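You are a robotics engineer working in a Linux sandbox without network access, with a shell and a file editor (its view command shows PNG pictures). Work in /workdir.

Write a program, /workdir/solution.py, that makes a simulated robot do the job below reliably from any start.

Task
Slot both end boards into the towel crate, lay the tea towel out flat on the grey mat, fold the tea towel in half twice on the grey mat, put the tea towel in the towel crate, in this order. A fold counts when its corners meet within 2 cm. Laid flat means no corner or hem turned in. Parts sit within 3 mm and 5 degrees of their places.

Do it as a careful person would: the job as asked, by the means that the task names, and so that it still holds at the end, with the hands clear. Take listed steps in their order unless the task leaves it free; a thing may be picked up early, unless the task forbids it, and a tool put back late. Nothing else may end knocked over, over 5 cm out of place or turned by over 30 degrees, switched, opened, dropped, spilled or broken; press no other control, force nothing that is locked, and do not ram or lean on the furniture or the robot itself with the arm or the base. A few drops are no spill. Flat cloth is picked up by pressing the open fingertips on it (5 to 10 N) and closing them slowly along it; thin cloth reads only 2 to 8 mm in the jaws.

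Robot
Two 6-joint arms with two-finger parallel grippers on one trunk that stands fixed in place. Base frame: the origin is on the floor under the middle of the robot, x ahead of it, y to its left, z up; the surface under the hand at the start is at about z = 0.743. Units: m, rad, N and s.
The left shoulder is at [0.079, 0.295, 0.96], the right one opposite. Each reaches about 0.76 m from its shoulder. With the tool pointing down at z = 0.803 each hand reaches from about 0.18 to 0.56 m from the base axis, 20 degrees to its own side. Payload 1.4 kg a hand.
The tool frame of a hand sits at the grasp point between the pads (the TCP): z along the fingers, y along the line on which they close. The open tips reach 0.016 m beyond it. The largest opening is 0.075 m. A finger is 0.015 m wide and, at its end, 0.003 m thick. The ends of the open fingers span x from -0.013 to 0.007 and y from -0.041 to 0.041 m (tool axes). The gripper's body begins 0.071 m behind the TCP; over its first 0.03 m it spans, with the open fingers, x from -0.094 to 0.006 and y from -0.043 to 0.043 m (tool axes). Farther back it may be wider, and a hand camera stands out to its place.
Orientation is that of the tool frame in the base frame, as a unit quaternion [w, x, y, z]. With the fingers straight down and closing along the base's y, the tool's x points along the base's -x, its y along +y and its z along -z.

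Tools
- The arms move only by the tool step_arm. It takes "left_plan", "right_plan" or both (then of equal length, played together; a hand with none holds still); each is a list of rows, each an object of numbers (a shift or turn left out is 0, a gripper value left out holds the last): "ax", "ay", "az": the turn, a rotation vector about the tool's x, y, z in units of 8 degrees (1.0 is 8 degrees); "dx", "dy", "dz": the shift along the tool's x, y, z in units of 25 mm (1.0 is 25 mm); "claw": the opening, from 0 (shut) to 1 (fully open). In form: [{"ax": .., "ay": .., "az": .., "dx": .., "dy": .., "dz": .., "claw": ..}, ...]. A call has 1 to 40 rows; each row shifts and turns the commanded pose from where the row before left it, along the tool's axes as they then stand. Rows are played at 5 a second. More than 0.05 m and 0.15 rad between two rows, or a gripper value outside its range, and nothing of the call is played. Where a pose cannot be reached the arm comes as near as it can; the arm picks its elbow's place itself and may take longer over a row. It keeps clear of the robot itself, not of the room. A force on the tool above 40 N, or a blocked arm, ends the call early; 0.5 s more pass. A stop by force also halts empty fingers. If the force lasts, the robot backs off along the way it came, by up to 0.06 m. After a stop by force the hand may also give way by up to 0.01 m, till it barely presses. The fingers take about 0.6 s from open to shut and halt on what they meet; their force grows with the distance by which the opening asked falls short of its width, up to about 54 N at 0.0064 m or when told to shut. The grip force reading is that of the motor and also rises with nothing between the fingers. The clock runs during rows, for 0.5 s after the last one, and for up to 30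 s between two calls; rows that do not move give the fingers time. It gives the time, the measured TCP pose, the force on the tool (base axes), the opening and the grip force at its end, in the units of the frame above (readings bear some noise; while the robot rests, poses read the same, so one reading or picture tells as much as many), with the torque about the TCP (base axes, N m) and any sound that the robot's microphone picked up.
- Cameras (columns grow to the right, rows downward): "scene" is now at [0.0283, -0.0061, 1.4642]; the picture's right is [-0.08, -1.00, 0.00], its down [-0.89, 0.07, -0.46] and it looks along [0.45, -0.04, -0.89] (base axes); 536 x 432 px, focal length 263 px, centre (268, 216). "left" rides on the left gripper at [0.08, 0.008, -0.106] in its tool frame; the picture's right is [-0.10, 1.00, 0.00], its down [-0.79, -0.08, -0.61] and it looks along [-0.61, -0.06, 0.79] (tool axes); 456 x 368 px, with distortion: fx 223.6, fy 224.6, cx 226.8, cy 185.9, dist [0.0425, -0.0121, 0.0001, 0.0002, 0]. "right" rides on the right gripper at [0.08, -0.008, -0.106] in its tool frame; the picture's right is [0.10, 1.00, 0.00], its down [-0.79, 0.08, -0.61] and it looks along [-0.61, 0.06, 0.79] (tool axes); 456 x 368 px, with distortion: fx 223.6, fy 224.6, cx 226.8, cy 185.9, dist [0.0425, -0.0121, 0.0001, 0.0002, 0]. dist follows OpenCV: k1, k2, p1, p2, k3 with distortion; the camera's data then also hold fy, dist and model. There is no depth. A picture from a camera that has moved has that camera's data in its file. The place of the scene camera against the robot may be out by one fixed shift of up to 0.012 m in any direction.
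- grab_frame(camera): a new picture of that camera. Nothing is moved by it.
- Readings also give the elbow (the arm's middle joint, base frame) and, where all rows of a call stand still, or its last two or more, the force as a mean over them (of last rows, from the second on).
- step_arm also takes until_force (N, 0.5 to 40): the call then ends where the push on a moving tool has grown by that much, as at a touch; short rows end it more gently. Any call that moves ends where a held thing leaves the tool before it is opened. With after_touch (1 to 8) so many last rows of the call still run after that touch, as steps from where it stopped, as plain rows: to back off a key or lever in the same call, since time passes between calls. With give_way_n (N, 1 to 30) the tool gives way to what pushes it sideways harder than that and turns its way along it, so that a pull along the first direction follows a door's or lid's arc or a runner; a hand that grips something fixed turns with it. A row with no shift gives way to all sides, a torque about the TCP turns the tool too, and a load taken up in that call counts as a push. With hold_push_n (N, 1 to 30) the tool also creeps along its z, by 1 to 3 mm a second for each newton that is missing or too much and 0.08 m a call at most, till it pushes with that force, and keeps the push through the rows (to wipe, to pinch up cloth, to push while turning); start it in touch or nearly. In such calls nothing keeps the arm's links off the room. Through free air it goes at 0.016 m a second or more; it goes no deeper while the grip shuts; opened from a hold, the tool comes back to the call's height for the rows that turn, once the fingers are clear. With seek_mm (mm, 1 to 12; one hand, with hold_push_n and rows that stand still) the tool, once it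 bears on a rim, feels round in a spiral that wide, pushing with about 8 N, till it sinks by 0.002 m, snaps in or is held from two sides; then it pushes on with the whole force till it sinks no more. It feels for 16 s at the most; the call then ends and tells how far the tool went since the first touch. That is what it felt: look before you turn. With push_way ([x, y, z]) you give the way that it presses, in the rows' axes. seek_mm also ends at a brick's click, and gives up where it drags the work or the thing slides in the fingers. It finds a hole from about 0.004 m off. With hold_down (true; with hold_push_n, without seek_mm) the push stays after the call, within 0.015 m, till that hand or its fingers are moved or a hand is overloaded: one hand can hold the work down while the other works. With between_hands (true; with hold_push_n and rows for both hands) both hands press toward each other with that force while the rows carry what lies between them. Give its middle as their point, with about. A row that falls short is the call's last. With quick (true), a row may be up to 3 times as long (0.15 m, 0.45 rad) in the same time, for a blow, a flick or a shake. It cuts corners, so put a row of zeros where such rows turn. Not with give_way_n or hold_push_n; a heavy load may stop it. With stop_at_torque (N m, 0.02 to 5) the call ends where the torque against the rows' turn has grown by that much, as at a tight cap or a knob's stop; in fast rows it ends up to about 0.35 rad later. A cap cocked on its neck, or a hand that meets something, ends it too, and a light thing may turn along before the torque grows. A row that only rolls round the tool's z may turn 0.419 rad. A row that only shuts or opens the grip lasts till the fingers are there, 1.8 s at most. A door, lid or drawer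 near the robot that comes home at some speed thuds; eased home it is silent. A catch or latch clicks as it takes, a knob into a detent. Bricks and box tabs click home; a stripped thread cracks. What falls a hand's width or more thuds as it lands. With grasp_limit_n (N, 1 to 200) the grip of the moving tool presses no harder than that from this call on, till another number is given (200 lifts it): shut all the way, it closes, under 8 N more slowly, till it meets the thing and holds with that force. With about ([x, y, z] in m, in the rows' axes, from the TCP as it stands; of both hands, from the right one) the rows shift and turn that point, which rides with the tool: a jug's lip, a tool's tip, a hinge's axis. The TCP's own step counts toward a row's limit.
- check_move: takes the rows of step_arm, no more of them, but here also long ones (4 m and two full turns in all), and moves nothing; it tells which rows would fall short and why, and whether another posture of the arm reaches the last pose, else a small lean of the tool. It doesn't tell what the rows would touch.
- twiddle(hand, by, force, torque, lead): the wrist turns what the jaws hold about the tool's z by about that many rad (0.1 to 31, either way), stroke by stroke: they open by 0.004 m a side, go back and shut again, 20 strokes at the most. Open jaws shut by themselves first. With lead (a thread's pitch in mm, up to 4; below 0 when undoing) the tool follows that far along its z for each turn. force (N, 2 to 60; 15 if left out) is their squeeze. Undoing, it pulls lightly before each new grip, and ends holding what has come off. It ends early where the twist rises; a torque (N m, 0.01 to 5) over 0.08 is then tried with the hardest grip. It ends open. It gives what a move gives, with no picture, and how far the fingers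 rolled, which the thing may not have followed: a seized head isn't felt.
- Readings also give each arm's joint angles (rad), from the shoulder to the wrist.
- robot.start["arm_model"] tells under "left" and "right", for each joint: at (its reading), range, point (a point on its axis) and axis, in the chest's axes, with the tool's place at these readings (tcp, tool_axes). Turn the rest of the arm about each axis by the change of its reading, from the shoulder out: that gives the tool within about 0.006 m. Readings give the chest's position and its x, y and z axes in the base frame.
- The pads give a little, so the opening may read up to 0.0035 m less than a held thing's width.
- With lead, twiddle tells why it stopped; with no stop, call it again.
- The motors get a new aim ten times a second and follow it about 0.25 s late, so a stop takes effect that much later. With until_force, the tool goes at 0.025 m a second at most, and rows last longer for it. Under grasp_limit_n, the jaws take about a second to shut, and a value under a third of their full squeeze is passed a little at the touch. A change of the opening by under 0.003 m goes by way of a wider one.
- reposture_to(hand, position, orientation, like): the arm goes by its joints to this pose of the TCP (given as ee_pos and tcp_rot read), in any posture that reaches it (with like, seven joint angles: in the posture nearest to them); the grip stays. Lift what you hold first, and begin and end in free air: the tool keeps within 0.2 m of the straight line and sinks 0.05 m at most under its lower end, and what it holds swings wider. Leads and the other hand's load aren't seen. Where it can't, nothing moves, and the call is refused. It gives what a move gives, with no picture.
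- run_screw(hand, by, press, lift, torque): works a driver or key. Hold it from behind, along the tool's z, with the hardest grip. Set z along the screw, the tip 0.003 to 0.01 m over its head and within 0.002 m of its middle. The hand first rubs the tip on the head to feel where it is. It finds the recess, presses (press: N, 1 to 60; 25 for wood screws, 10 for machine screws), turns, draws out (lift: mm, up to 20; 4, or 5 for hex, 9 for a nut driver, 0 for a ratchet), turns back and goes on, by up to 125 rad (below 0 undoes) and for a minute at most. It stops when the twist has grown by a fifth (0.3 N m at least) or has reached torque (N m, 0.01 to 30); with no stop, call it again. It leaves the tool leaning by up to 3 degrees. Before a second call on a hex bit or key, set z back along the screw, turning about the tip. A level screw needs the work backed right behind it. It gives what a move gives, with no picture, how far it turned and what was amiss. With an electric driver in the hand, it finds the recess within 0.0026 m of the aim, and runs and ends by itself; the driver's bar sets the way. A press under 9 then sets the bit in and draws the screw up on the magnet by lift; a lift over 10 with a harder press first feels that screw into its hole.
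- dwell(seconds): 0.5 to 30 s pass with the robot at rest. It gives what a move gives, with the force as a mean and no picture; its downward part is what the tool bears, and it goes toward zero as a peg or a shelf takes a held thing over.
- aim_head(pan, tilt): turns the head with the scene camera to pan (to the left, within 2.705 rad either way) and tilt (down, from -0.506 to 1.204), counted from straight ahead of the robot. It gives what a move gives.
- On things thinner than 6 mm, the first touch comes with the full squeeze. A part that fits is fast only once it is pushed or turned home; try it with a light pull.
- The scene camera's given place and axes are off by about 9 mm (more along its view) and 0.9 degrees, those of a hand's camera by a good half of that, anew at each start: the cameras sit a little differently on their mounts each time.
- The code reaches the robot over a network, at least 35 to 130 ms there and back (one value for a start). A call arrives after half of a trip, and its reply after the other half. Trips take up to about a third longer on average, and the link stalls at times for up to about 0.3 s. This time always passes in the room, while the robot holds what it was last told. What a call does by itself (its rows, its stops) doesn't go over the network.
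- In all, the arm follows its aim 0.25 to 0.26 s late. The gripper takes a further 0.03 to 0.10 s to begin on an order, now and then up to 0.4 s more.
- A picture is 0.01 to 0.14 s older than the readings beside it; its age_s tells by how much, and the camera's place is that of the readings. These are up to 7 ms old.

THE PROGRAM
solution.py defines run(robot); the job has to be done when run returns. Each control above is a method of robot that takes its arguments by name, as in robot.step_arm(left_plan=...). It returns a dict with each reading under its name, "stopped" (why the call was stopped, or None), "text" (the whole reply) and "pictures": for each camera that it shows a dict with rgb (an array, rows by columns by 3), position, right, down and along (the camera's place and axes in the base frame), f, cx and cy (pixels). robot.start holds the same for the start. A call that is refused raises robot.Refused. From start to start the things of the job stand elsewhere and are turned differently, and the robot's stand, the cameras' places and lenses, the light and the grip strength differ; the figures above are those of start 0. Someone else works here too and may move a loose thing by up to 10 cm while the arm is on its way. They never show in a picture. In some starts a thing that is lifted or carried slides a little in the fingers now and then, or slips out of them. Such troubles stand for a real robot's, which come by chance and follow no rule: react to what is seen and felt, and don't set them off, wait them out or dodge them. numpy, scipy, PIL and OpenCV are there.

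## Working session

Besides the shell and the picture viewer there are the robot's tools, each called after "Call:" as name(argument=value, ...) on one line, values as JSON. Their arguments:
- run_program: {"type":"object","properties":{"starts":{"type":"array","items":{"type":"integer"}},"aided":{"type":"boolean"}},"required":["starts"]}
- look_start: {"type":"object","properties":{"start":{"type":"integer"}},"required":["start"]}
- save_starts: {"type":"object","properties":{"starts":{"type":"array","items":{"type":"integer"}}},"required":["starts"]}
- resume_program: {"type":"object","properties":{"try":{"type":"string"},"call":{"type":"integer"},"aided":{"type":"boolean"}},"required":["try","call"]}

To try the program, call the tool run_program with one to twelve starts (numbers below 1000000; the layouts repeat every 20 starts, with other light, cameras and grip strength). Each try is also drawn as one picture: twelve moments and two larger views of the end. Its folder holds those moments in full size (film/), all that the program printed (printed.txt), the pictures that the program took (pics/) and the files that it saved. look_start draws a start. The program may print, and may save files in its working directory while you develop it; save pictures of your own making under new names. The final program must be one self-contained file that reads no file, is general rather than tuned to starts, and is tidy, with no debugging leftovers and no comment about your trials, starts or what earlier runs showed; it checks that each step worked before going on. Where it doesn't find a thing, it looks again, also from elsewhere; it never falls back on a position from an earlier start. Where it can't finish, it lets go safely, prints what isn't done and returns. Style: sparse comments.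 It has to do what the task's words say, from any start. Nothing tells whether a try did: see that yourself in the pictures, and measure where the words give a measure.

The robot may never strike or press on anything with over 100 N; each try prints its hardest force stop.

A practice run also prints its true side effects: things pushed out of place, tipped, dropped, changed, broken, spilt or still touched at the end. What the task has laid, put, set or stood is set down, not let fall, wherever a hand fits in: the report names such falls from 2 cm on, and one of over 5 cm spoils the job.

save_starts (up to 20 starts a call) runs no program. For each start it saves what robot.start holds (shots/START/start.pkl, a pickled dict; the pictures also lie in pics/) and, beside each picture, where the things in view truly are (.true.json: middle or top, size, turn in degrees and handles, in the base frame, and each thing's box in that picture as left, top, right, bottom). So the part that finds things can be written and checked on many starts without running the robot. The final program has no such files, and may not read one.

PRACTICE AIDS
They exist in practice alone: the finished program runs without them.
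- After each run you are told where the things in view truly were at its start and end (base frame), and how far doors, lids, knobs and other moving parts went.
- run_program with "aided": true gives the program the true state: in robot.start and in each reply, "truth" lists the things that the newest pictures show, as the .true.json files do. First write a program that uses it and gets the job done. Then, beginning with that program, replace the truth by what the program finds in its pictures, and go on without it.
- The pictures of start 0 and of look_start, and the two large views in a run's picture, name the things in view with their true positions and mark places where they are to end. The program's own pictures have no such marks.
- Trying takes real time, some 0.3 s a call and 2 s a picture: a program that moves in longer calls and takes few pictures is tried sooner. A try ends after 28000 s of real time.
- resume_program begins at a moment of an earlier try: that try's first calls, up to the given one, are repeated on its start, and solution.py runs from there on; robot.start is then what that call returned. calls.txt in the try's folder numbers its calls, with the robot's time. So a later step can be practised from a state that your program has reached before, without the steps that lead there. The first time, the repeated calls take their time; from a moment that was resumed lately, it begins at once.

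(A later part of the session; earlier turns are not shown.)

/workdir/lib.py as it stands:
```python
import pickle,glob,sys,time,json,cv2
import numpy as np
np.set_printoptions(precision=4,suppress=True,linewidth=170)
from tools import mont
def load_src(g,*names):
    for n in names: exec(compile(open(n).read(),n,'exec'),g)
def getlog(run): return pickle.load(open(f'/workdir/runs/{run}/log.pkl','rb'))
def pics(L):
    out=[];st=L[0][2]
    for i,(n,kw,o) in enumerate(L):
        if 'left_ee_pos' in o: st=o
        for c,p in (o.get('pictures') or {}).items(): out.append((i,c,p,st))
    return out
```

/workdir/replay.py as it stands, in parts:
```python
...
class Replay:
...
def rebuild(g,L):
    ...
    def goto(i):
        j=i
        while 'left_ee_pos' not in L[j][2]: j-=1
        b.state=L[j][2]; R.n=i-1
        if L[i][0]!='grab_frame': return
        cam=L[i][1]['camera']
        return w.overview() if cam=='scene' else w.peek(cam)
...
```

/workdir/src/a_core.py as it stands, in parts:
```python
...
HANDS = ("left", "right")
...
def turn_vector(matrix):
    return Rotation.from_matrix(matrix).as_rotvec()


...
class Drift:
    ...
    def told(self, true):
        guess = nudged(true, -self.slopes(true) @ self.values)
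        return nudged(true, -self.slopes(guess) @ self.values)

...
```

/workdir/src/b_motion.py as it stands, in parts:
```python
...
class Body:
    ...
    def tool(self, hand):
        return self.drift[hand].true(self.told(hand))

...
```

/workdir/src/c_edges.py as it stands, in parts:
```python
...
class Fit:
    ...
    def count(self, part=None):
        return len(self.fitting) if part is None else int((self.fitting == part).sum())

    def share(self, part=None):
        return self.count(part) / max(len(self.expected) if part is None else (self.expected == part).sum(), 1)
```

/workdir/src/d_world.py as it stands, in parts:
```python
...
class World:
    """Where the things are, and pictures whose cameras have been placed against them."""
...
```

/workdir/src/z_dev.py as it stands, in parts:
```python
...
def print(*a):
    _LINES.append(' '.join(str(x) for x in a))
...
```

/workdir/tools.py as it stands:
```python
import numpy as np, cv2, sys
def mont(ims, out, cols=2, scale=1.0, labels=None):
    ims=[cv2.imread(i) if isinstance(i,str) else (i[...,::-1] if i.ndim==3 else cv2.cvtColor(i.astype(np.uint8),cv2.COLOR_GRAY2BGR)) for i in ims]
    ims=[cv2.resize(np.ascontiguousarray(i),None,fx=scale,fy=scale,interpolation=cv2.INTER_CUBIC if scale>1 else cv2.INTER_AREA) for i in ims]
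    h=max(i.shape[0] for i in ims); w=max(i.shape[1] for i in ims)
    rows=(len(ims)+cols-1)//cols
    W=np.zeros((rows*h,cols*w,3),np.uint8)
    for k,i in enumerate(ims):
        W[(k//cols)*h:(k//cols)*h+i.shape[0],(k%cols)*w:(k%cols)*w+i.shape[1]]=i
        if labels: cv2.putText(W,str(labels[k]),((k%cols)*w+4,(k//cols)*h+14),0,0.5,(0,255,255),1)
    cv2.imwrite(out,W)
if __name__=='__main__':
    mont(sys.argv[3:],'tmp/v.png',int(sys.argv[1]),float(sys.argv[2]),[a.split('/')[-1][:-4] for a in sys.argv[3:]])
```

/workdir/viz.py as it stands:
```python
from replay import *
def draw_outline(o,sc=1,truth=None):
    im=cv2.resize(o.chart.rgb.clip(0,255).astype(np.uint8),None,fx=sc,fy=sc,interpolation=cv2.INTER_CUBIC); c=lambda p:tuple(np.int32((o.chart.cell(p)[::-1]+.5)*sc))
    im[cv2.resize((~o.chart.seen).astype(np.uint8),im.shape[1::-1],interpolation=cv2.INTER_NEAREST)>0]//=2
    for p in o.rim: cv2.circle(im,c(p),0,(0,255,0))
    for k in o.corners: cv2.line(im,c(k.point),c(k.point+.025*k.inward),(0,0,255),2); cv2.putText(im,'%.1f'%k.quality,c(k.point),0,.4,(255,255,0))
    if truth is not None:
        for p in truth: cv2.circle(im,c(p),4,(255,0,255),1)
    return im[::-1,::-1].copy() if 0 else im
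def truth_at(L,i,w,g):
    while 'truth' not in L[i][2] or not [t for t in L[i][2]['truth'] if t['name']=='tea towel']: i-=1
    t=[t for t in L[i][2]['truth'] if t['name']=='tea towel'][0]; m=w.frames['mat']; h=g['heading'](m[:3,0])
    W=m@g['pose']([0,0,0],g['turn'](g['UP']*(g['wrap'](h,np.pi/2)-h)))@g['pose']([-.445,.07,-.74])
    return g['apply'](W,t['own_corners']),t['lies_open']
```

View /workdir/tmp/v.png

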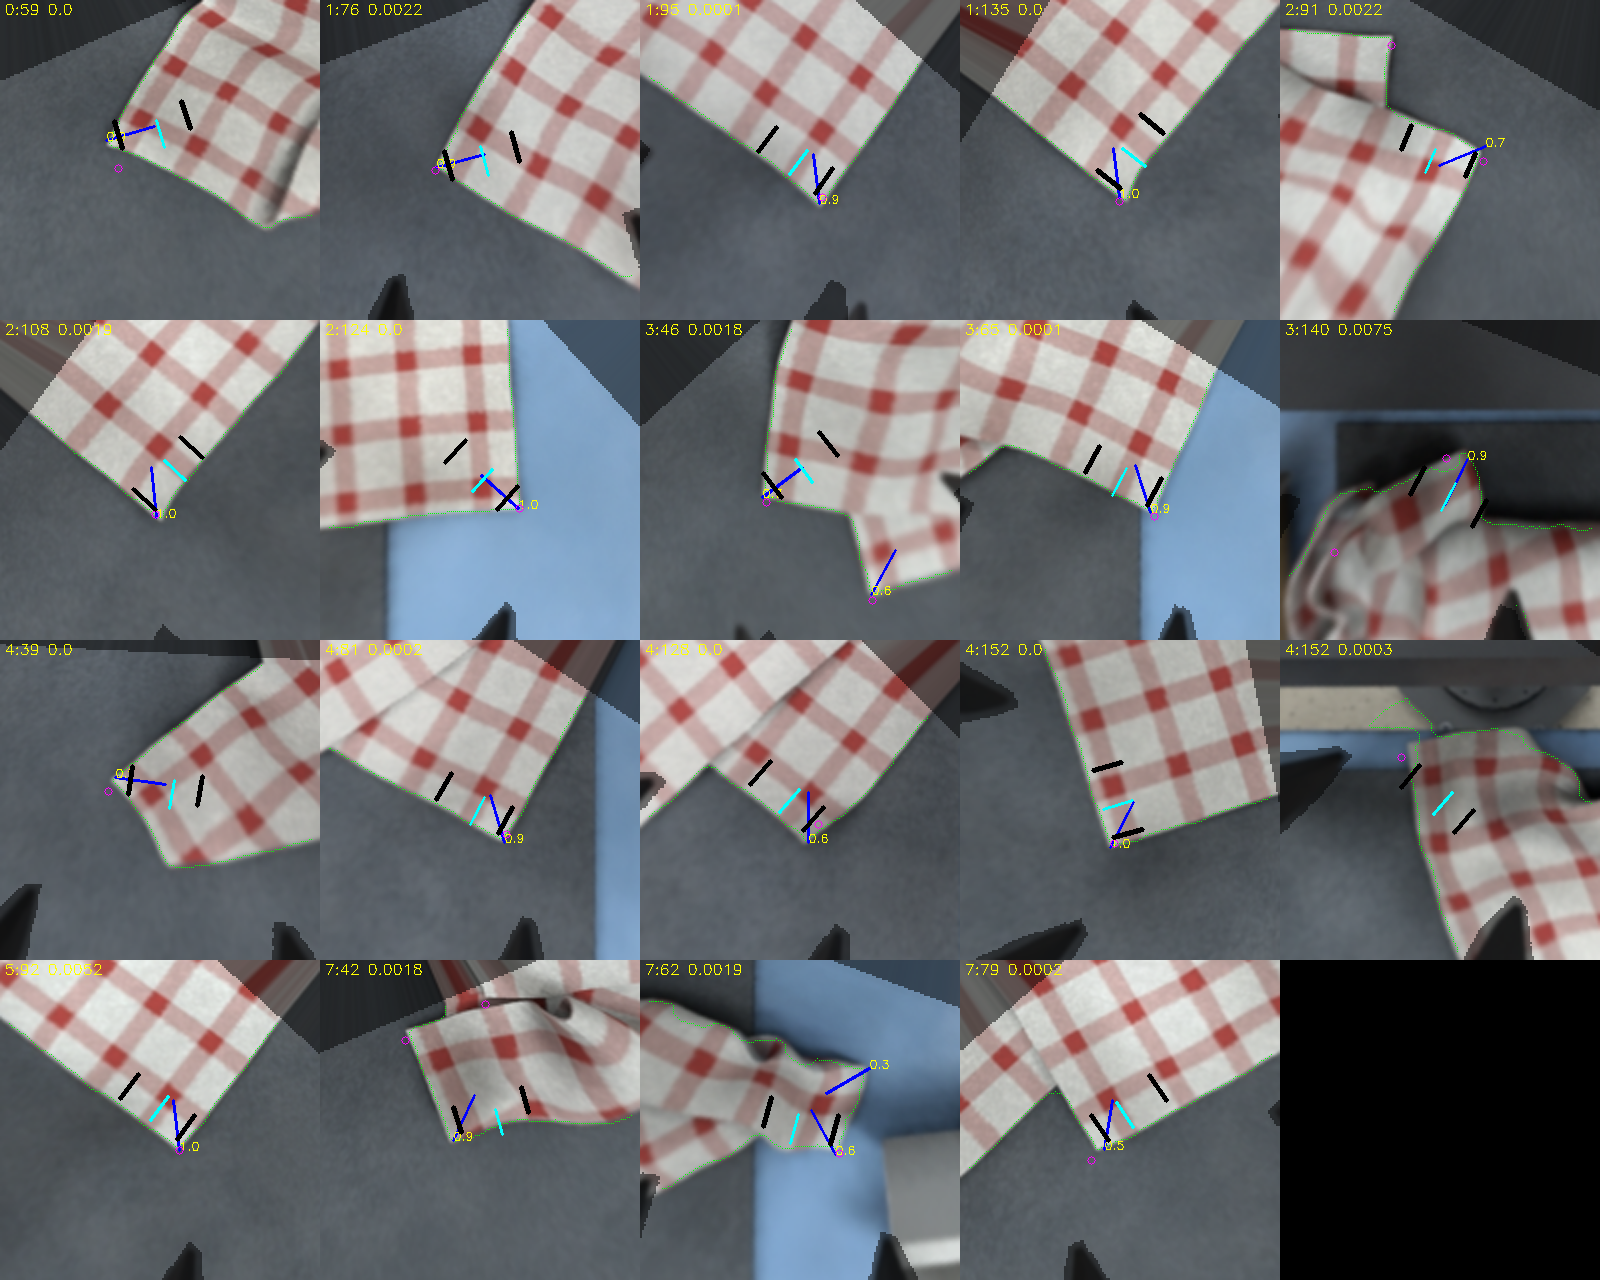

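```bash
cd /workdir && cat tmp/x_common.py tmp/x1.py tmp/x2.py; cut -c1-200 runs/010_start13/out.txt | head -50; cut -c1-200 runs/011_start13/out.txt | head -40
```

```text
r=np.radians
PINCH=np.array([0.004,0,TIP])
def tip_pose(p,R): return pose(p-R@PINCH,R)
def mm(a): return np.int32(np.round(np.array(a)*1000)).tolist()
class X:
    def __init__(s,robot):
        s.b=Body(robot); s.w=World(s.b); s.robot=robot
    def towel(s): return [t for t in SPY.truth if t['name']=='tea towel'][0]
    def corners(s): return np.array(s.towel()['own_corners'])
    def tip(s,h): return apply(s.b.tool(h),PINCH)
    def rep(s,tag,*hs):
        note(tag,*[(h[0],mm(s.tip(h)),s.b.force(h).tolist(),s.b.width(h)) for h in hs],mm(s.corners()),s.towel()['lies_open'])
    def A(s,h,p,yaw=None,lean=0,toward=None):
        yaw=s.b.arms[h].bearing(p) if yaw is None else yaw
        return s.b.in_reach(h,tip_pose(np.array(p,float),downward(yaw,lean,toward)),PINCH)
    def stance(s,h,p,yaws,pref=0.):
        a=s.b.arms[h]; best=None; o=s.b.arms[OTHER[h]].balls(s.b.tool(OTHER[h]),0.01)
        for yaw in yaws:
            for lean in r(np.arange(-25,41,5)):
                T=tip_pose(p,downward(yaw,lean))
                if min(a.room(T),a.room(shifted(T,UP*.06)))<0.06: continue
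                B=a.balls(T,.04)
                c=abs(lean-pref)+50*max(0,.015-a.off_trunk(B))+50*max(0,.01-apart(B,o))+0.1*abs(a.joints(T)[5])
                if best is None or c<best[0]: best=(c,T)
        return best[1] if best else s.A(h,p)
    def pinch(s,goals,width=0.04,push=6,look=True):
        b=s.b
        b.travel({h:shifted(T,UP*.06) for h,T in goals.items()},width=width)
        if look:
            for h in goals: s.w.peek(h)
        G={h:shifted(T,UP*.008) for h,T in goals.items()}
        b.follow({h:[T] for h,T in G.items()},speed=0.08); b.settle(G)
        st=b.play({h:[{}]*7+[{'claw':c} for c in np.linspace(width/OPENING,0,7)[1:]] for h in goals},hold_push_n=push)
        if st: note('stopped',st); b.jaws({h:0 for h in goals})
        s.rep('pinch',*goals)
        b.shift(goals,UP*.03,speed=.08); s.rep('lifted',*goals)
        if look:
            for h in goals: b.look(h)
        return all(b.width(h)>0.0008 for h in goals)
    def carry(s,paths,**k):
        try: s.b.follow(paths,**k)
        except Halted as e: note('HALT',e); s.b.follow({h:p[-1:] for h,p in paths.items()},**k)
    def drop(s,*hs):
        s.b.jaws({h:.04 for h in hs}); s.b.follow({h:[s.b.in_reach(h,shifted(s.b.tool(h),UP*.08))] for h in hs})
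    def stretch(s,log=False):
        b=s.b; base=None
        for k in range(40):
            d=unit(s.tip('left')-s.tip('right')); d0=norm(s.tip('left')-s.tip('right'))
            b.follow({h:[shifted(b.tool(h),d*SIDE[h]*.006)] for h in HANDS})
            f=[-b.force(h)@d*SIDE[h] for h in HANDS]; d1=norm(s.tip('left')-s.tip('right'))
            note('stretch',round(d1,4),round(d1-d0,4),np.array(f),[b.width(h) for h in HANDS])
            if k and (d1-d0<.006 or abs(sum(f))>24) or d1>.54: return d1
    def save(s):
        st=dict(frames={k:v.tolist() for k,v in s.w.frames.items()},head=s.w.head.tolist(),mount={k:v.tolist() for k,v in s.w.mount.items()},drift={h:(d.values.tolist(),d.doubt.tolist()) for h,d in s.b.drift.items()})
        open('cal.txt','w').write(repr(st))
    def setup(s):
        w=s.w; w.survey(); w.calibrate(); s.save()
        W=w.frames['mat']@pose([0,0,0],turn(UP*(wrap(heading(w.frames['mat'][:3,0]),np.pi/2)-heading(w.frames['mat'][:3,0]))))@pose([-.445,.07,-.74])
        c0=s.corners; s.corners=lambda:apply(W,c0())

def run(robot):
    x=X(robot); b=x.b; w=x.w; A=x.A
    w.survey(); note({k:(mm(f[:3,3]),round(np.degrees(heading(f[:3,0])),1)) for k,f in w.frames.items()})
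    w.calibrate(); note('cal')
    # truth in the world frame
    W=w.frames['mat']@pose([0,0,0],turn(UP*(wrap(heading(w.frames['mat'][:3,0]),np.pi/2)-heading(w.frames['mat'][:3,0]))))@pose([-.445,.07,-.74])
    c0=x.corners; x.corners=lambda:apply(W,c0())
    def take(h,k,inward,d=.025,yaws=None):
        for t in range(3):
            p=at(x.corners()[k]+(d+.008*t)*unit(at(inward,0)),.745)
            if x.pinch({h:x.stance(h,p,yaws or [heading(inward)+j*np.pi/2 for j in range(4)])}): return
        raise Failed('pinch')
    take('left',1,[1,.4,0])
    x.carry({'left':[A('left',[.45,.28,1.0],0),A('left',[.47,.26,1.2],-.3),A('left',[.47,0,1.2]),A('left',[.45,-.1,1.2])]}); x.rep('hang','left'); b.look('scene')
    x.carry({'left':[A('left',[.43,-.1+.35*k,1.15-.36*k]) for k in np.linspace(0,1,6)]},speed=.15); x.rep('laid','left'); b.look('scene')
    c=x.corners(); i=np.linalg.norm(c-x.tip('left'),axis=1).argmax()
    take('right',i,x.tip('left')-c[i])
    def lay(half,x0=.56,top=1.08):
        x.carry({h:[A(h,[.42,-.07+SIDE[h]*half,.95],-SIDE[h]*.8),A(h,[.5,-.07+SIDE[h]*half,top+.04],-SIDE[h]*.8)] for h in HANDS})
        half=x.stretch()/2-.004; x.rep('hang',*HANDS); b.look('scene')
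        x.carry({h:[A(h,[.6,-.07+SIDE[h]*half,top+.02],-SIDE[h]*.8)]+[A(h,[.6-.34*k,-.07+SIDE[h]*half,top-.04-(top-.81)*min(1,1.1*k)],-SIDE[h]*.8) for k in np.linspace(0,1,8)] for h in HANDS},speed=.14); x.rep('laid',*HANDS); b.look('scene')
    lay(.22)
    x.drop('right'); b.park(['right']); b.look('scene')
    c=x.corners(); j=min((0,2),key=lambda k:c[k,1])
    take('right',j,np.array(x.towel()['centre'])-c[j])
    lay(.18)
    x.drop(*HANDS); b.park(); b.look('scene'); x.rep('free')
    for rnd in range(2):
        c=x.corners(); far=np.argsort(-c[:,0])[:2]; far=far[np.argsort(-c[far,1])]
        x.pinch({h:x.stance(h,at(c[k]+.022*level(-SIDE[h]*r(135)),.745),[-SIDE[h]*r(45)]) for h,k in zip(HANDS,far)},width=.03)
        lay(.19)
        b.follow({h:[shifted(b.tool(h),UP*(.75-x.tip(h)[2]))] for h in HANDS}); b.look('left'); b.look('right')
        x.drop(*HANDS); b.look('left'); b.look('right'); b.park(); b.look('scene'); x.rep('free')

def run(robot):
    x=X(robot); b=x.b; w=x.w; A=x.A
    x.setup()
    def rep(t): note(t,*[(mm(x.tip(h)-apply(G[h],PINCH)),np.degrees(turn_vector((inverse(G[h])@b.tool(h))[:3,:3])).round(1).tolist(),b.force(h).tolist()) for h in HANDS])
    for G in ({'left':A('left',[.56,.02,.743],r(-45),r(30)),'right':A('right',[.3,-.24,.743],r(45),0)},{'left':A('left',[.27,.1,.743],r(45),0),'right':A('right',[.52,-.25,.743],r(0),r(10))}):
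        b.travel({h:shifted(T,UP*.01) for h,T in G.items()},width=.04); b.settle({h:shifted(T,UP*.01) for h,T in G.items()}); rep('above')
        def step(dz): b.play({h:[row_between(T,shifted(T,UP*dz))] for h,T in G.items()})
        for k in range(5): step(-.005); rep(10-5*(k+1))
        b.state=robot.dwell(seconds=2.); rep('dwell')
        b.jaws({h:0 for h in HANDS}); rep('shut')
        step(.025); rep('up'); b.jaws({h:.04 for h in HANDS})
        for h in HANDS: b.play({h:[{}]*8+[{'claw':c} for c in (.4,.3,.2,.1,0)]},hold_push_n=4.,push_way=(-G[h][2,:3]).tolist())
        rep('hp')
        for k in range(3): step(.01); rep('up10')
[0 0s] 19812 1797957319.8135
[5 130s] 0.075 6 15 0 -> 0.0021 [475, -170, 758] [0, 0, -12] [6, 3, -1] [0.3, 0.5, -0.1] [-4.5, -1.3, 5.3] [-3.7, -1.6, 9.3] None
[13 156s] 0.03 10 15 0 -> 0.0073 [466, -184, 757] [2, -1, -12] [3, 2, -1] [0.3, 0.3, -0.1] [-4.8, -1.7, 9.0] [-5.0, -1.5, 13.1] None
[21 170s] 0.075 6 5 0 -> 0.0021 [486, -151, 751] [3, 1, -5] [5, 0, -1] [-0.1, -0.2, -0.2] [-4.5, -2.9, 5.4] [-2.9, -0.6, 9.7] None
[29 181s] 0.03 6 5 0 -> 0.0022 [473, -150, 757] [1, 1, -12] [4, 1, -1] [-0.0, -0.0, -0.1] [-2.8, -1.1, 5.1] [-3.3, -1.2, 8.6] None
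[37 206s] 0.02 2 15 45 -> 0.0011 [464, -128, 753] [1, 1, -7] [3, 1, 0] [-0.1, 0.1, -0.1] [-2.1, -0.7, 3.7] [-1.2, -1.3, 6.4] None
[45 219s] 0.02 6 15 45 -> 0.0013 [486, -154, 754] [2, 0, -9] [5, 1, 0] [-0.2, 0.2, 0.2] [-3.2, -1.4, 5.9] [-2.8, -0.8, 8.8] None
[53 231s] 0.055 10 15 45 -> 0.0025 [471, -135, 758] [0, 0, -13] [7, 2, -1] [0.1, 0.8, 0.4] [-5.6, -2.2, 7.9] [-1.2, -1.9, 14.5] None
[61 249s] 0.02 6 15 45 -> 0.0019 [487, -144, 749] [1, 2, -4] [5, 0, -1] [-0.2, 0.2, 0.0] [-5.1, -1.4, 6.2] [-0.8, -0.2, 9.5] None
[69 264s] 0.075 10 5 0 -> 0.0042 [475, -137, 758] [2, 1, -13] [11, 3, -1] [0.1, 0.4, -0.0] [-4.7, -1.3, 9.0] [-3.1, -1.3, 12.8] None
[77 288s] 0.075 6 15 0 -> 0.0038 [481, -152, 757] [1, 0, -11] [12, 1, -1] [-0.0, -0.1, -0.1] [-5.1, -0.7, 6.1] [-2.5, -1.4, 8.7] None
[85 299s] 0.02 2 5 45 -> 0.0013 [470, -138, 757] [1, 0, -11] [3, 1, -1] [-0.2, 0.2, 0.1] [-3.4, -1.8, 3.9] [-0.9, -0.6, 4.4] None
[93 309s] 0.03 6 5 45 -> 0.0023 [482, -174, 750] [1, 0, -4] [5, 0, -1] [0.0, 0.0, 0.3] [-3.0, -1.7, 6.0] [-2.4, -0.9, 8.0] None
[101 321s] 0.055 10 15 45 -> 0.0028 [465, -128, 750] [2, 2, -5] [9, 1, 0] [0.5, 0.2, 0.5] [-9.1, -4.5, 10.6] [-3.5, -1.4, 12.2] None
[109 336s] 0.04 10 5 45 -> 0.0058 [484, -186, 758] [0, 3, -14] [-3, 5, 0] [-0.5, 0.5, -0.1] [-4.7, -2.1, 8.0] [-3.4, -1.3, 13.7] None
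[0 0s] 10322 1797957810.3229
[5 138s] 0.02 10 15 0 -> 0.0 [471, -123, 752] [0, 0, -8] [5, 3, -1] [0.3, 0.5, -0.4] [-5.3, -2.2, 8.5] [-3.0, -1.1, 12.6] None
[13 149s] 0.02 10 5 45 -> 0.0 [472, -189, 758] [1, 1, -13] [5, -1, 0] [-0.2, 0.3, 0.4] [-6.3, -1.4, 9.0] [-4.0, -2.5, 11.6] None
[21 165s] 0.055 10 5 0 -> 0.0021 [465, -163, 754] [2, 0, -10] [4, -1, -1] [0.5, 0.6, -0.0] [-5.2, -1.5, 7.9] [-4.8, -1.9, 13.5] None
[29 184s] 0.03 10 5 0 -> 0.0023 [468, -145, 750] [2, 0, -5] [3, 2, -1] [0.2, 0.6, -0.5] [1.7, 0.6, 7.9] [-4.3, -1.1, 12.8] None
[37 196s] 0.03 2 5 45 -> 0.002 [477, -154, 750] [0, 0, -4] [5, 1, 0] [0.1, -0.1, -0.0] [-3.4, -1.7, 4.7] [-0.5, -1.0, 4.8] None
[45 208s] 0.04 10 15 45 -> 0.0022 [462, -123, 749] [1, 1, -5] [4, 1, 0] [0.2, 0.5, 0.5] [-4.7, -2.3, 9.3] [-0.9, -1.1, 14.1] None
[53 226s] 0.075 2 15 0 -> 0.0025 [472, -130, 752] [2, -1, -7] [5, 0, 0] [0.1, 0.1, 0.3] [-4.4, -1.1, 5.2] [-2.2, -0.1, 5.5] None
[61 243s] 0.075 10 15 0 -> 0.0034 [474, -150, 757] [1, -2, -12] [7, 3, -1] [0.2, 0.5, 0.1] [-1.7, 0.2, 8.7] [-3.5, -1.0, 13.6] None
[69 256s] 0.055 10 15 45 -> 0.0035 [477, -158, 755] [1, 3, -10] [8, 0, -1] [-0.1, 0.5, 0.2] [-4.2, -1.6, 8.8] [-0.3, -0.7, 12.5] None
[77 267s] 0.04 10 5 0 -> 0.002 [484, -115, 751] [2, 0, -6] [4, 0, -1] [0.2, 0.3, -0.0] [-5.5, -0.8, 9.4] [-2.7, -1.3, 11.9] None
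[85 284s] 0.04 2 15 0 -> 0.0073 [477, -151, 757] [1, 0, -11] [2, -4, 0] [0.1, 0.2, -0.1] [-2.5, -0.3, 2.7] [-3.5, -0.9, 5.9] None
[93 295s] 0.02 6 5 45 -> 0.0017 [464, -123, 751] [1, 2, -6] [3, 0, 0] [-0.1, 0.2, 0.0] [-1.0, -1.4, 6.3] [-3.2, -1.5, 8.3] None
[101 309s] 0.055 2 5 45 -> 0.0032 [464, -114, 749] [1, 1, -3] [-1, 3, -1] [0.1, -0.2, 0.1] [-3.1, -1.7, 3.3] [-2.7, -1.6, 5.1] None
[109 324s] 0.075 10 5 45 -> 0.0046 [487, -172, 749] [2, 2, -4] [8, 2, -1] [-0.0, 0.1, 0.3] [-5.2, -1.8, 8.2] [-5.0, -1.7, 12.5] None
```

```bash
cd /workdir && for s in 4 5 6 8; do echo == $s; grep -v '^\[[0-9]* [0-9]*s\]  \[\[' runs/013_start$s/out.txt | cut -c1-130 | head -32; done; cat > tmp/t7.py <<'E'
from lib import *
# scene pictures of runs in rows
ims=[];lab=[]
for run in sys.argv[4:]:
    P=[p for p in pics(getlog(run)) if p[1]=='scene'][int(sys.argv[1]):int(sys.argv[2])]
    for p in P: ims.append(p[2]['rgb'][70:370,70:470]); lab.append(run.split('start')[1]+':'+str(p[0]))
mont(ims,'tmp/v.png',int(sys.argv[3]),1600/400/int(sys.argv[3]),lab)
E
./py tmp/t7.py 2 14 6 013_start1 013_start4 013_start8
```

```text
== 4
[20 27s] look 0.25 [[474, 390, 741], [427, 277, 741], [619, 304, 741], [577, 380, 741]] 0.24
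[27 43s] pinch {'left': ([420, 386, 743], 33, 0.06, 0.0021)}
[31 52s] tail [512, -105, 745] 0.0882
[33 54s] tail [488, -21, 745] 0.0042
[39 70s] pinch {'right': ([492, 4, 743], -9, 0.035, 0.0)}
[39 70s] failed the right hand holds no cloth
[45 86s] look 0.21 [[324, 113, 746], [450, 7, 751], [488, -23, 744], [526, 74, 754]] 0.21
[50 107s] pinch {'left': ([302, 89, 743], 30, 0.06, 0.0036)}
[54 116s] tail [514, -33, 745] 0.0162
[62 134s] pinch {'right': ([514, -5, 743], 360, 0.06, 0.0029)}
[67 141s] taut 0.3385 0.4 0.0286 0.3853
[74 153s]   corner [464, -56, 745] 0.9226 0.2317 0.0278 -0.2674
[74 153s]   corner [446, 134, 745] 0.9747 0.3564 0.0363 -0.6677
[81 165s] pinch {'left': ([426, 121, 743], -29, 0.035, 0.0002)}
[81 165s] failed the left hand holds no cloth
[85 171s] look 0.49 [[226, 266, 752], [443, 132, 748], [241, -183, 744], [461, -54, 744]] 0.51
[87 175s] failed the towel is no longer where it was seen
[91 180s] look 0.49 [[226, 266, 752], [443, 132, 748], [241, -183, 744], [461, -54, 744]] 0.51
[99 191s] pinch {'left': ([231, 223, 743], 28, 0.06, 0.0017)}
[103 201s] tail [452, -45, 745] 0.0282
[105 202s] tail [446, -19, 745] 0.0022
[111 218s] pinch {'right': ([447, 9, 743], 359, 0.06, 0.0022)}
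[115 224s] taut 0.3461 0.3898 0.0163 0.3821
[122 236s]   corner [493, -26, 745] 0.9235 0.267 0.1206 -0.0773
[122 236s]   corner [463, 107, 745] 0.7766 0.3387 0.0888 -0.2486
[128 252s] pinch {'left': ([441, 98, 743], -40, 0.035, 0.0)}
[128 252s] failed the left hand holds no cloth
[132 258s] look 0.55 [[233, 265, 751], [457, 108, 756], [236, -195, 744], [489, -24, 744]] 0.56
[138 268s] pinch {'left': ([240, 234, 743], 33, 0.06, 0.0017)}
[139 271s] failed stopped in row 13 (left hand): the held thing left the tool; the commanded pose is now the measured one
[143 277s] look 0.47 [[522, 310, 745], [451, 260, 749], [211, -54, 741], [504, 41, 744]] 0.48
[152 295s] pinch {'left': ([483, 44, 743], -73, 0.035, 0.0), 'right': ([233, -34, 743], -40, 0.035, 0.0003)}
== 5
[26 30s] look 0.23 [[461, 374, 741], [413, 262, 741], [605, 289, 741], [564, 365, 741]] 0.24
[31 40s] pinch {'left': ([439, 355, 743], 48, 0.06, 0.0065)}
[35 50s] tail [522, 46, 745] -0.0776
[43 68s] pinch {'right': ([517, 73, 743], 370, 0.06, 0.0034)}
[47 74s] taut 0.2512 0.2926 0.0186 0.2881
[54 86s] failed no further corner of the towel shows
[58 92s] look 0.30 [[309, 182, 750], [179, 173, 740], [253, -116, 744], [325, -97, 756]] 0.28
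[66 103s] pinch {'left': ([279, 231, 743], 19, 0.06, 0.001)}
[70 112s] tail [506, -38, 745] 0.0064
[75 124s] pinch {'right': ([509, -10, 743], 355, 0.06, 0.0039)}
[79 130s] taut 0.3173 0.352 0.0253 0.3452
[86 141s]   corner [489, 65, 745] 0.8807 0.3117 0.1693 -0.0142
[92 153s] pinch {'left': ([468, 54, 743], -36, 0.035, 0.0052)}
[95 158s] taut 0.2642 0.2779 0.0164 0.2739
[102 169s] failed no further corner of the towel shows
[106 176s] look 0.28 [[252, -29, 749], [274, -15, 746], [208, -332, 759], [337, -279, 777]] 0.26
[107 183s] failed stopped in row 27 (right hand): the arm was blocked (arm near the robot's body); the commanded pose is now the m
[111 191s] look 0.28 [[252, -29, 749], [274, -15, 746], [208, -332, 759], [337, -279, 777]] 0.26
[114 196s] failed stopped in row 4 (right hand): the force on the tool passed its limit at 48 N (the readings are from after the s
[118 201s] look 0.28 [[252, -29, 749], [274, -15, 746], [208, -332, 759], [337, -279, 777]] 0.26
[126 213s] pinch {'right': ([254, -342, 743], 331, 0.06, 0.0196)}
[127 217s] failed stopped in row 14 (right hand): the force on the tool passed its limit at 40 N (the readings are from after the 
[128 219s] failed again stopped in row 11 (right hand): the force on the tool passed its limit at 42 N (the readings are from afte
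[130 222s] failed stopped in row 5 (right hand): the force on the tool passed its limit at 40 N (the readings are from after the s
[134 227s] look 0.17 [[437, -287, 747], [500, -217, 747], [381, -127, 812], [479, -196, 768]] 0.19
[138 234s] failed stopped in row 2 (right hand): the force on the tool passed its limit at 42 N (the readings are from after the s
[142 239s] look 0.16 [[438, -286, 748], [504, -209, 753], [381, -127, 812], [480, -194, 768]] 0.19
[147 246s] failed stopped in row 2 (right hand): the force on the tool passed its limit at 46 N (the readings are from after the s
[151 252s] look 0.16 [[438, -286, 748], [506, -205, 752], [380, -126, 812], [481, -194, 768]] 0.19
[156 259s] failed stopped in row 2 (right hand): the force on the tool passed its limit at 44 N (the readings are from after the s
[160 264s] look 0.15 [[438, -286, 749], [509, -204, 750], [379, -126, 811], [481, -193, 768]] 0.19
[164 271s] failed stopped in row 2 (right hand): the force on the tool passed its limit at 41 N (the readings are from after the s
== 6
[26 32s] look 0.23 [[456, 383, 741], [408, 271, 741], [600, 297, 741], [559, 373, 741]] 0.24
[33 50s] pinch {'left': ([418, 310, 743], 300, 0.06, 0.0058)}
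[37 61s] tail [508, 68, 745] -0.0907
[45 80s] pinch {'right': ([505, 96, 743], 366, 0.06, 0.0022)}
[51 88s] taut 0.2465 0.3341 0.0324 0.3221
[58 100s] failed no further corner of the towel shows
[62 106s] look 0.57 [[176, 236, 738], [291, 153, 760], [448, -37, 746], [246, -135, 745]] 0.54
[64 111s] failed the towel is no longer where it was seen
[68 116s] look 0.57 [[176, 236, 738], [291, 153, 760], [448, -37, 746], [246, -135, 745]] 0.54
[70 121s] failed the towel is no longer where it was seen
[74 126s] look 0.57 [[176, 236, 738], [291, 153, 760], [448, -37, 746], [246, -135, 745]] 0.54
[76 130s] failed the towel is no longer where it was seen
[80 135s] look 0.57 [[176, 236, 738], [291, 153, 760], [448, -37, 746], [246, -135, 745]] 0.54
[82 140s] failed the towel is no longer where it was seen
[86 145s] look 0.57 [[176, 236, 738], [291, 153, 760], [448, -37, 746], [246, -135, 745]] 0.54
[88 149s] failed the towel is no longer where it was seen
[92 155s] look 0.57 [[176, 236, 738], [291, 153, 760], [448, -37, 746], [246, -135, 745]] 0.54
[94 159s] failed the towel is no longer where it was seen
[98 164s] look 0.57 [[176, 236, 738], [291, 153, 760], [448, -37, 746], [246, -135, 745]] 0.54
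[100 169s] failed the towel is no longer where it was seen
[104 174s] look 0.57 [[176, 236, 738], [291, 153, 760], [448, -37, 746], [246, -135, 745]] 0.54
[106 178s] failed the towel is no longer where it was seen
[110 184s] look 0.57 [[176, 236, 738], [291, 153, 760], [448, -37, 746], [246, -135, 745]] 0.54
[112 188s] failed the towel is no longer where it was seen
[116 193s] look 0.57 [[176, 236, 738], [291, 153, 760], [448, -37, 746], [246, -135, 745]] 0.54
[118 198s] failed the towel is no longer where it was seen
[122 203s] look 0.57 [[176, 236, 738], [291, 153, 760], [448, -37, 746], [246, -135, 745]] 0.54
[124 207s] failed the towel is no longer where it was seen
[128 212s] look 0.57 [[176, 236, 738], [291, 153, 760], [448, -37, 746], [246, -135, 745]] 0.54
[130 217s] failed the towel is no longer where it was seen
[134 222s] look 0.57 [[176, 236, 738], [291, 153, 760], [448, -37, 746], [246, -135, 745]] 0.54
[136 226s] failed the towel is no longer where it was seen
== 8
[26 31s] look 0.23 [[463, 372, 741], [413, 260, 741], [605, 283, 741], [566, 360, 741]] 0.24
[32 43s] pinch {'left': ([424, 300, 743], 117, 0.06, 0.0065)}
[36 55s] tail [459, 35, 745] -0.0693
[38 60s] failed the towel is no longer where it was seen
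[44 76s] look 0.32 [[402, 61, 744], [288, 91, 744], [401, -24, 744], [469, -101, 744]] 0.31
[49 92s] pinch {'left': ([295, 68, 743], 36, 0.06, 0.0068)}
[53 102s] tail [523, 39, 745] -0.0733
[55 107s] failed the towel is no longer where it was seen
[61 124s] look 0.24 [[402, 101, 744], [296, 111, 744], [434, -72, 744], [520, -100, 745]] 0.23
[66 135s] pinch {'left': ([286, 71, 743], 64, 0.06, 0.0107)}
[70 145s] tail [469, -15, 745] -0.0193
[72 150s] failed the towel is no longer where it was seen
[78 166s] look 0.27 [[405, -18, 771], [352, 92, 747], [438, -91, 757], [491, -10, 744]] 0.25
[83 183s] pinch {'left': ([307, 70, 743], 34, 0.06, 0.0068)}
[87 192s] tail [479, 5, 745] -0.0393
[89 197s] failed the towel is no longer where it was seen
[95 214s] look 0.26 [[422, -4, 768], [320, 99, 744], [428, -97, 746], [496, -1, 744]] 0.25
[100 237s] pinch {'left': ([276, 65, 743], 252, 0.06, 0.0031)}
[104 248s] tail [529, 23, 745] -0.0573
[106 254s] failed the towel is no longer where it was seen
[112 275s] look 0.30 [[396, -45, 745], [226, 88, 744], [459, -70, 745], [544, 26, 752]] 0.29
[119 293s] pinch {'left': ([255, 76, 743], 67, 0.06, 0.0039)}
[123 304s] tail [527, -75, 745] 0.0407
[125 305s] tail [519, -37, 745] 0.0027
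[127 310s] failed the towel is no longer where it was seen
[133 326s] look 0.24 [[469, -22, 768], [310, 99, 744], [518, 31, 764], [542, -38, 752]] 0.23
[138 342s] pinch {'left': ([298, 63, 743], 32, 0.06, 0.0033)}
[142 352s] tail [581, 1, 745] -0.0353
[144 357s] failed the towel is no longer where it was seen
```

View /workdir/tmp/v.png

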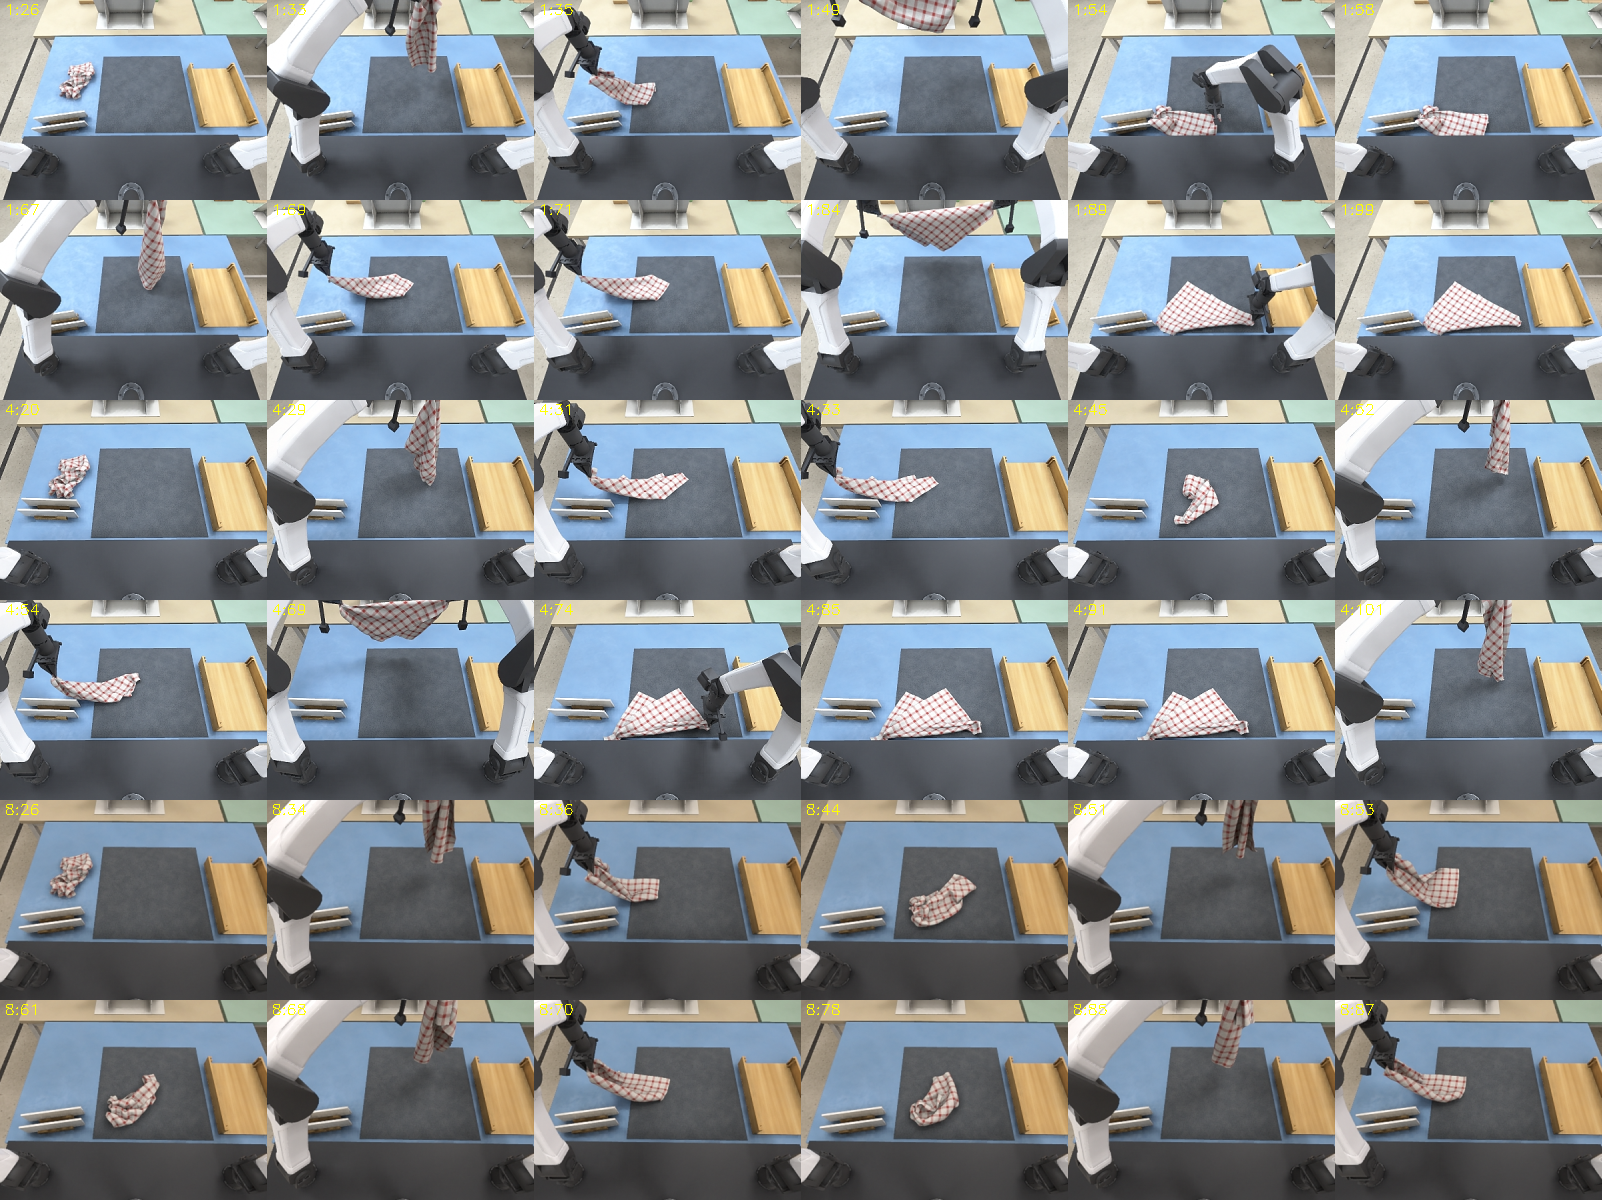

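```bash
cd /workdir && cat > tmp/t8.py <<'E'
from viz import *
load_src(globals(),'src/a_core.py','src/b_motion.py','src/c_edges.py','src/d_world.py','src/e_outline.py','src/f_cloth.py')
ims=[];lab=[]
orig=World.refine
def refine(s,view,*a,**k):
    f=orig(s,view,*a,**k); FIT.append((f.count(),round(f.share(),2))); return f
World.refine=refine
for s,I in ((8,(38,55)),(0,(31,53)),(6,(64,)),(4,(87,))):
    FIT=[]
    L=getlog(f'013_start{s}'); b,w,goto=rebuild(globals(),L)
    for i in I:
        v=goto(i); h=L[i][1]['camera']; ims+=[v.rgb,v.smooth.clip(0,255).astype(np.uint8)]; lab+=[f'{s}:{i}','']
        print(s,i,(b.tool(h)-b.told(h))[:3,3],np.degrees(turn_vector(b.tool(h)[:3,:3]@b.told(h)[:3,:3].T)))
    print([(a,float(c)) for a,c in FIT])
    for h in HANDS: print(b.drift[h].values)
mont(ims,'tmp/v.png',4,.85,lab)
E
./py tmp/t8.py
```

```text
8 38 [-0.0119  0.0089  0.006 ] [-6.0602 -0.5882  0.7404]
8 55 [-0.0136  0.0142  0.0016] [-4.3354  0.5491 -0.113 ]
[(621, 0.93), (172, 0.79), (104, 0.71), (104, 0.85), (135, 0.68), (135, 0.74), (51, 0.74), (82, 0.75), (182, 0.4), (96, 0.5), (244, 0.69), (51, 0.29), (105, 0.43), (193, 0.53), (57, 0.14), (10, 0.07), (44, 0.32)]
[-0.0008 -0.0007 -0.0017 -0.0007  0.0055  0.0046  0.0086  0.0171 -0.0064  0.048   0.023  -0.0123 -0.0134  0.0059 -0.0291 -0.1001  0.0198 -0.0089 -0.0013  0.0037 -0.0187
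 -0.0129]
[-0.0023 -0.     -0.0027  0.0133 -0.0238  0.0011  0.0274 -0.0016 -0.0144  0.0808  0.0817  0.0204 -0.0301 -0.0086 -0.033  -0.0955  0.0157 -0.0008  0.0022  0.0129 -0.0112
  0.0413]
0 31 [ 0.0001 -0.0062  0.0006] [-0.3557 -4.7663 -0.9912]
0 53 [ 0.001  -0.0078 -0.0005] [-0.8361 -4.8935 -0.6594]
[(602, 0.91), (156, 0.88), (101, 0.79), (104, 0.83), (141, 0.67), (156, 0.87), (215, 0.48), (233, 0.82), (305, 0.9), (130, 0.65), (197, 0.74), (125, 0.87), (0, 0.0)]
[-0.0004 -0.0001 -0.0019 -0.0136 -0.0038 -0.0015  0.0041  0.0082 -0.0014 -0.0006 -0.0238  0.0463  0.0024 -0.0053 -0.0298 -0.1003  0.0081 -0.0037 -0.0036  0.0126 -0.0182
 -0.0062]
[-0.0015  0.0002 -0.0022  0.0058 -0.0128 -0.0014 -0.003   0.0212 -0.0095 -0.0523  0.0311 -0.0052 -0.0022 -0.0046 -0.0291 -0.0928 -0.0164 -0.0055 -0.0036 -0.006  -0.0236
 -0.0045]
6 64 [ 0.0052 -0.0026  0.001 ] [ 0.2504 -0.1757 -1.1071]
[(523, 0.82), (211, 0.95), (130, 0.94), (131, 0.98), (195, 0.87), (188, 0.95), (70, 0.93), (101, 0.91), (215, 0.48), (228, 0.91), (305, 0.85), (125, 0.81), (237, 0.93), (349, 0.92), (331, 0.93), (31, 0.2)]
[-0.0008 -0.0003 -0.0014 -0.003   0.007   0.0024 -0.0015  0.0118 -0.0044 -0.0065 -0.0047 -0.0205 -0.0231 -0.003  -0.0295 -0.0994  0.0025 -0.0036 -0.0009  0.0068 -0.0185
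  0.0022]
[-0.004  -0.0008  0.0002  0.0073 -0.0114  0.0036  0.0107  0.0235  0.0248  0.0158  0.0386 -0.0374  0.0116 -0.0109 -0.0265 -0.0986  0.0207 -0.0055 -0.0024 -0.0018 -0.0288
  0.0161]
4 87 [0.0206 0.0048 0.0005] [-0.7804  3.0179  0.7765]
[(554, 0.85), (194, 0.82), (101, 0.76), (99, 0.82), (135, 0.69), (147, 0.75), (205, 0.44), (236, 0.73), (316, 0.93), (105, 0.65), (232, 0.86), (27, 0.17)]
[-0.0007 -0.0004 -0.002  -0.0088 -0.0015  0.0023 -0.0073  0.0083 -0.0021  0.0364 -0.0582  0.0023 -0.0002 -0.0054 -0.0322 -0.0998  0.0301  0.0061 -0.0027  0.0138 -0.014
  0.011 ]
[-0.001   0.     -0.0008 -0.      0.0058 -0.0002 -0.0052 -0.0012  0.0069  0.0459 -0.0176 -0.0031 -0.0029 -0.0186 -0.0336 -0.0983  0.0291  0.0058 -0.0068 -0.0055 -0.0175
 -0.0079]
```

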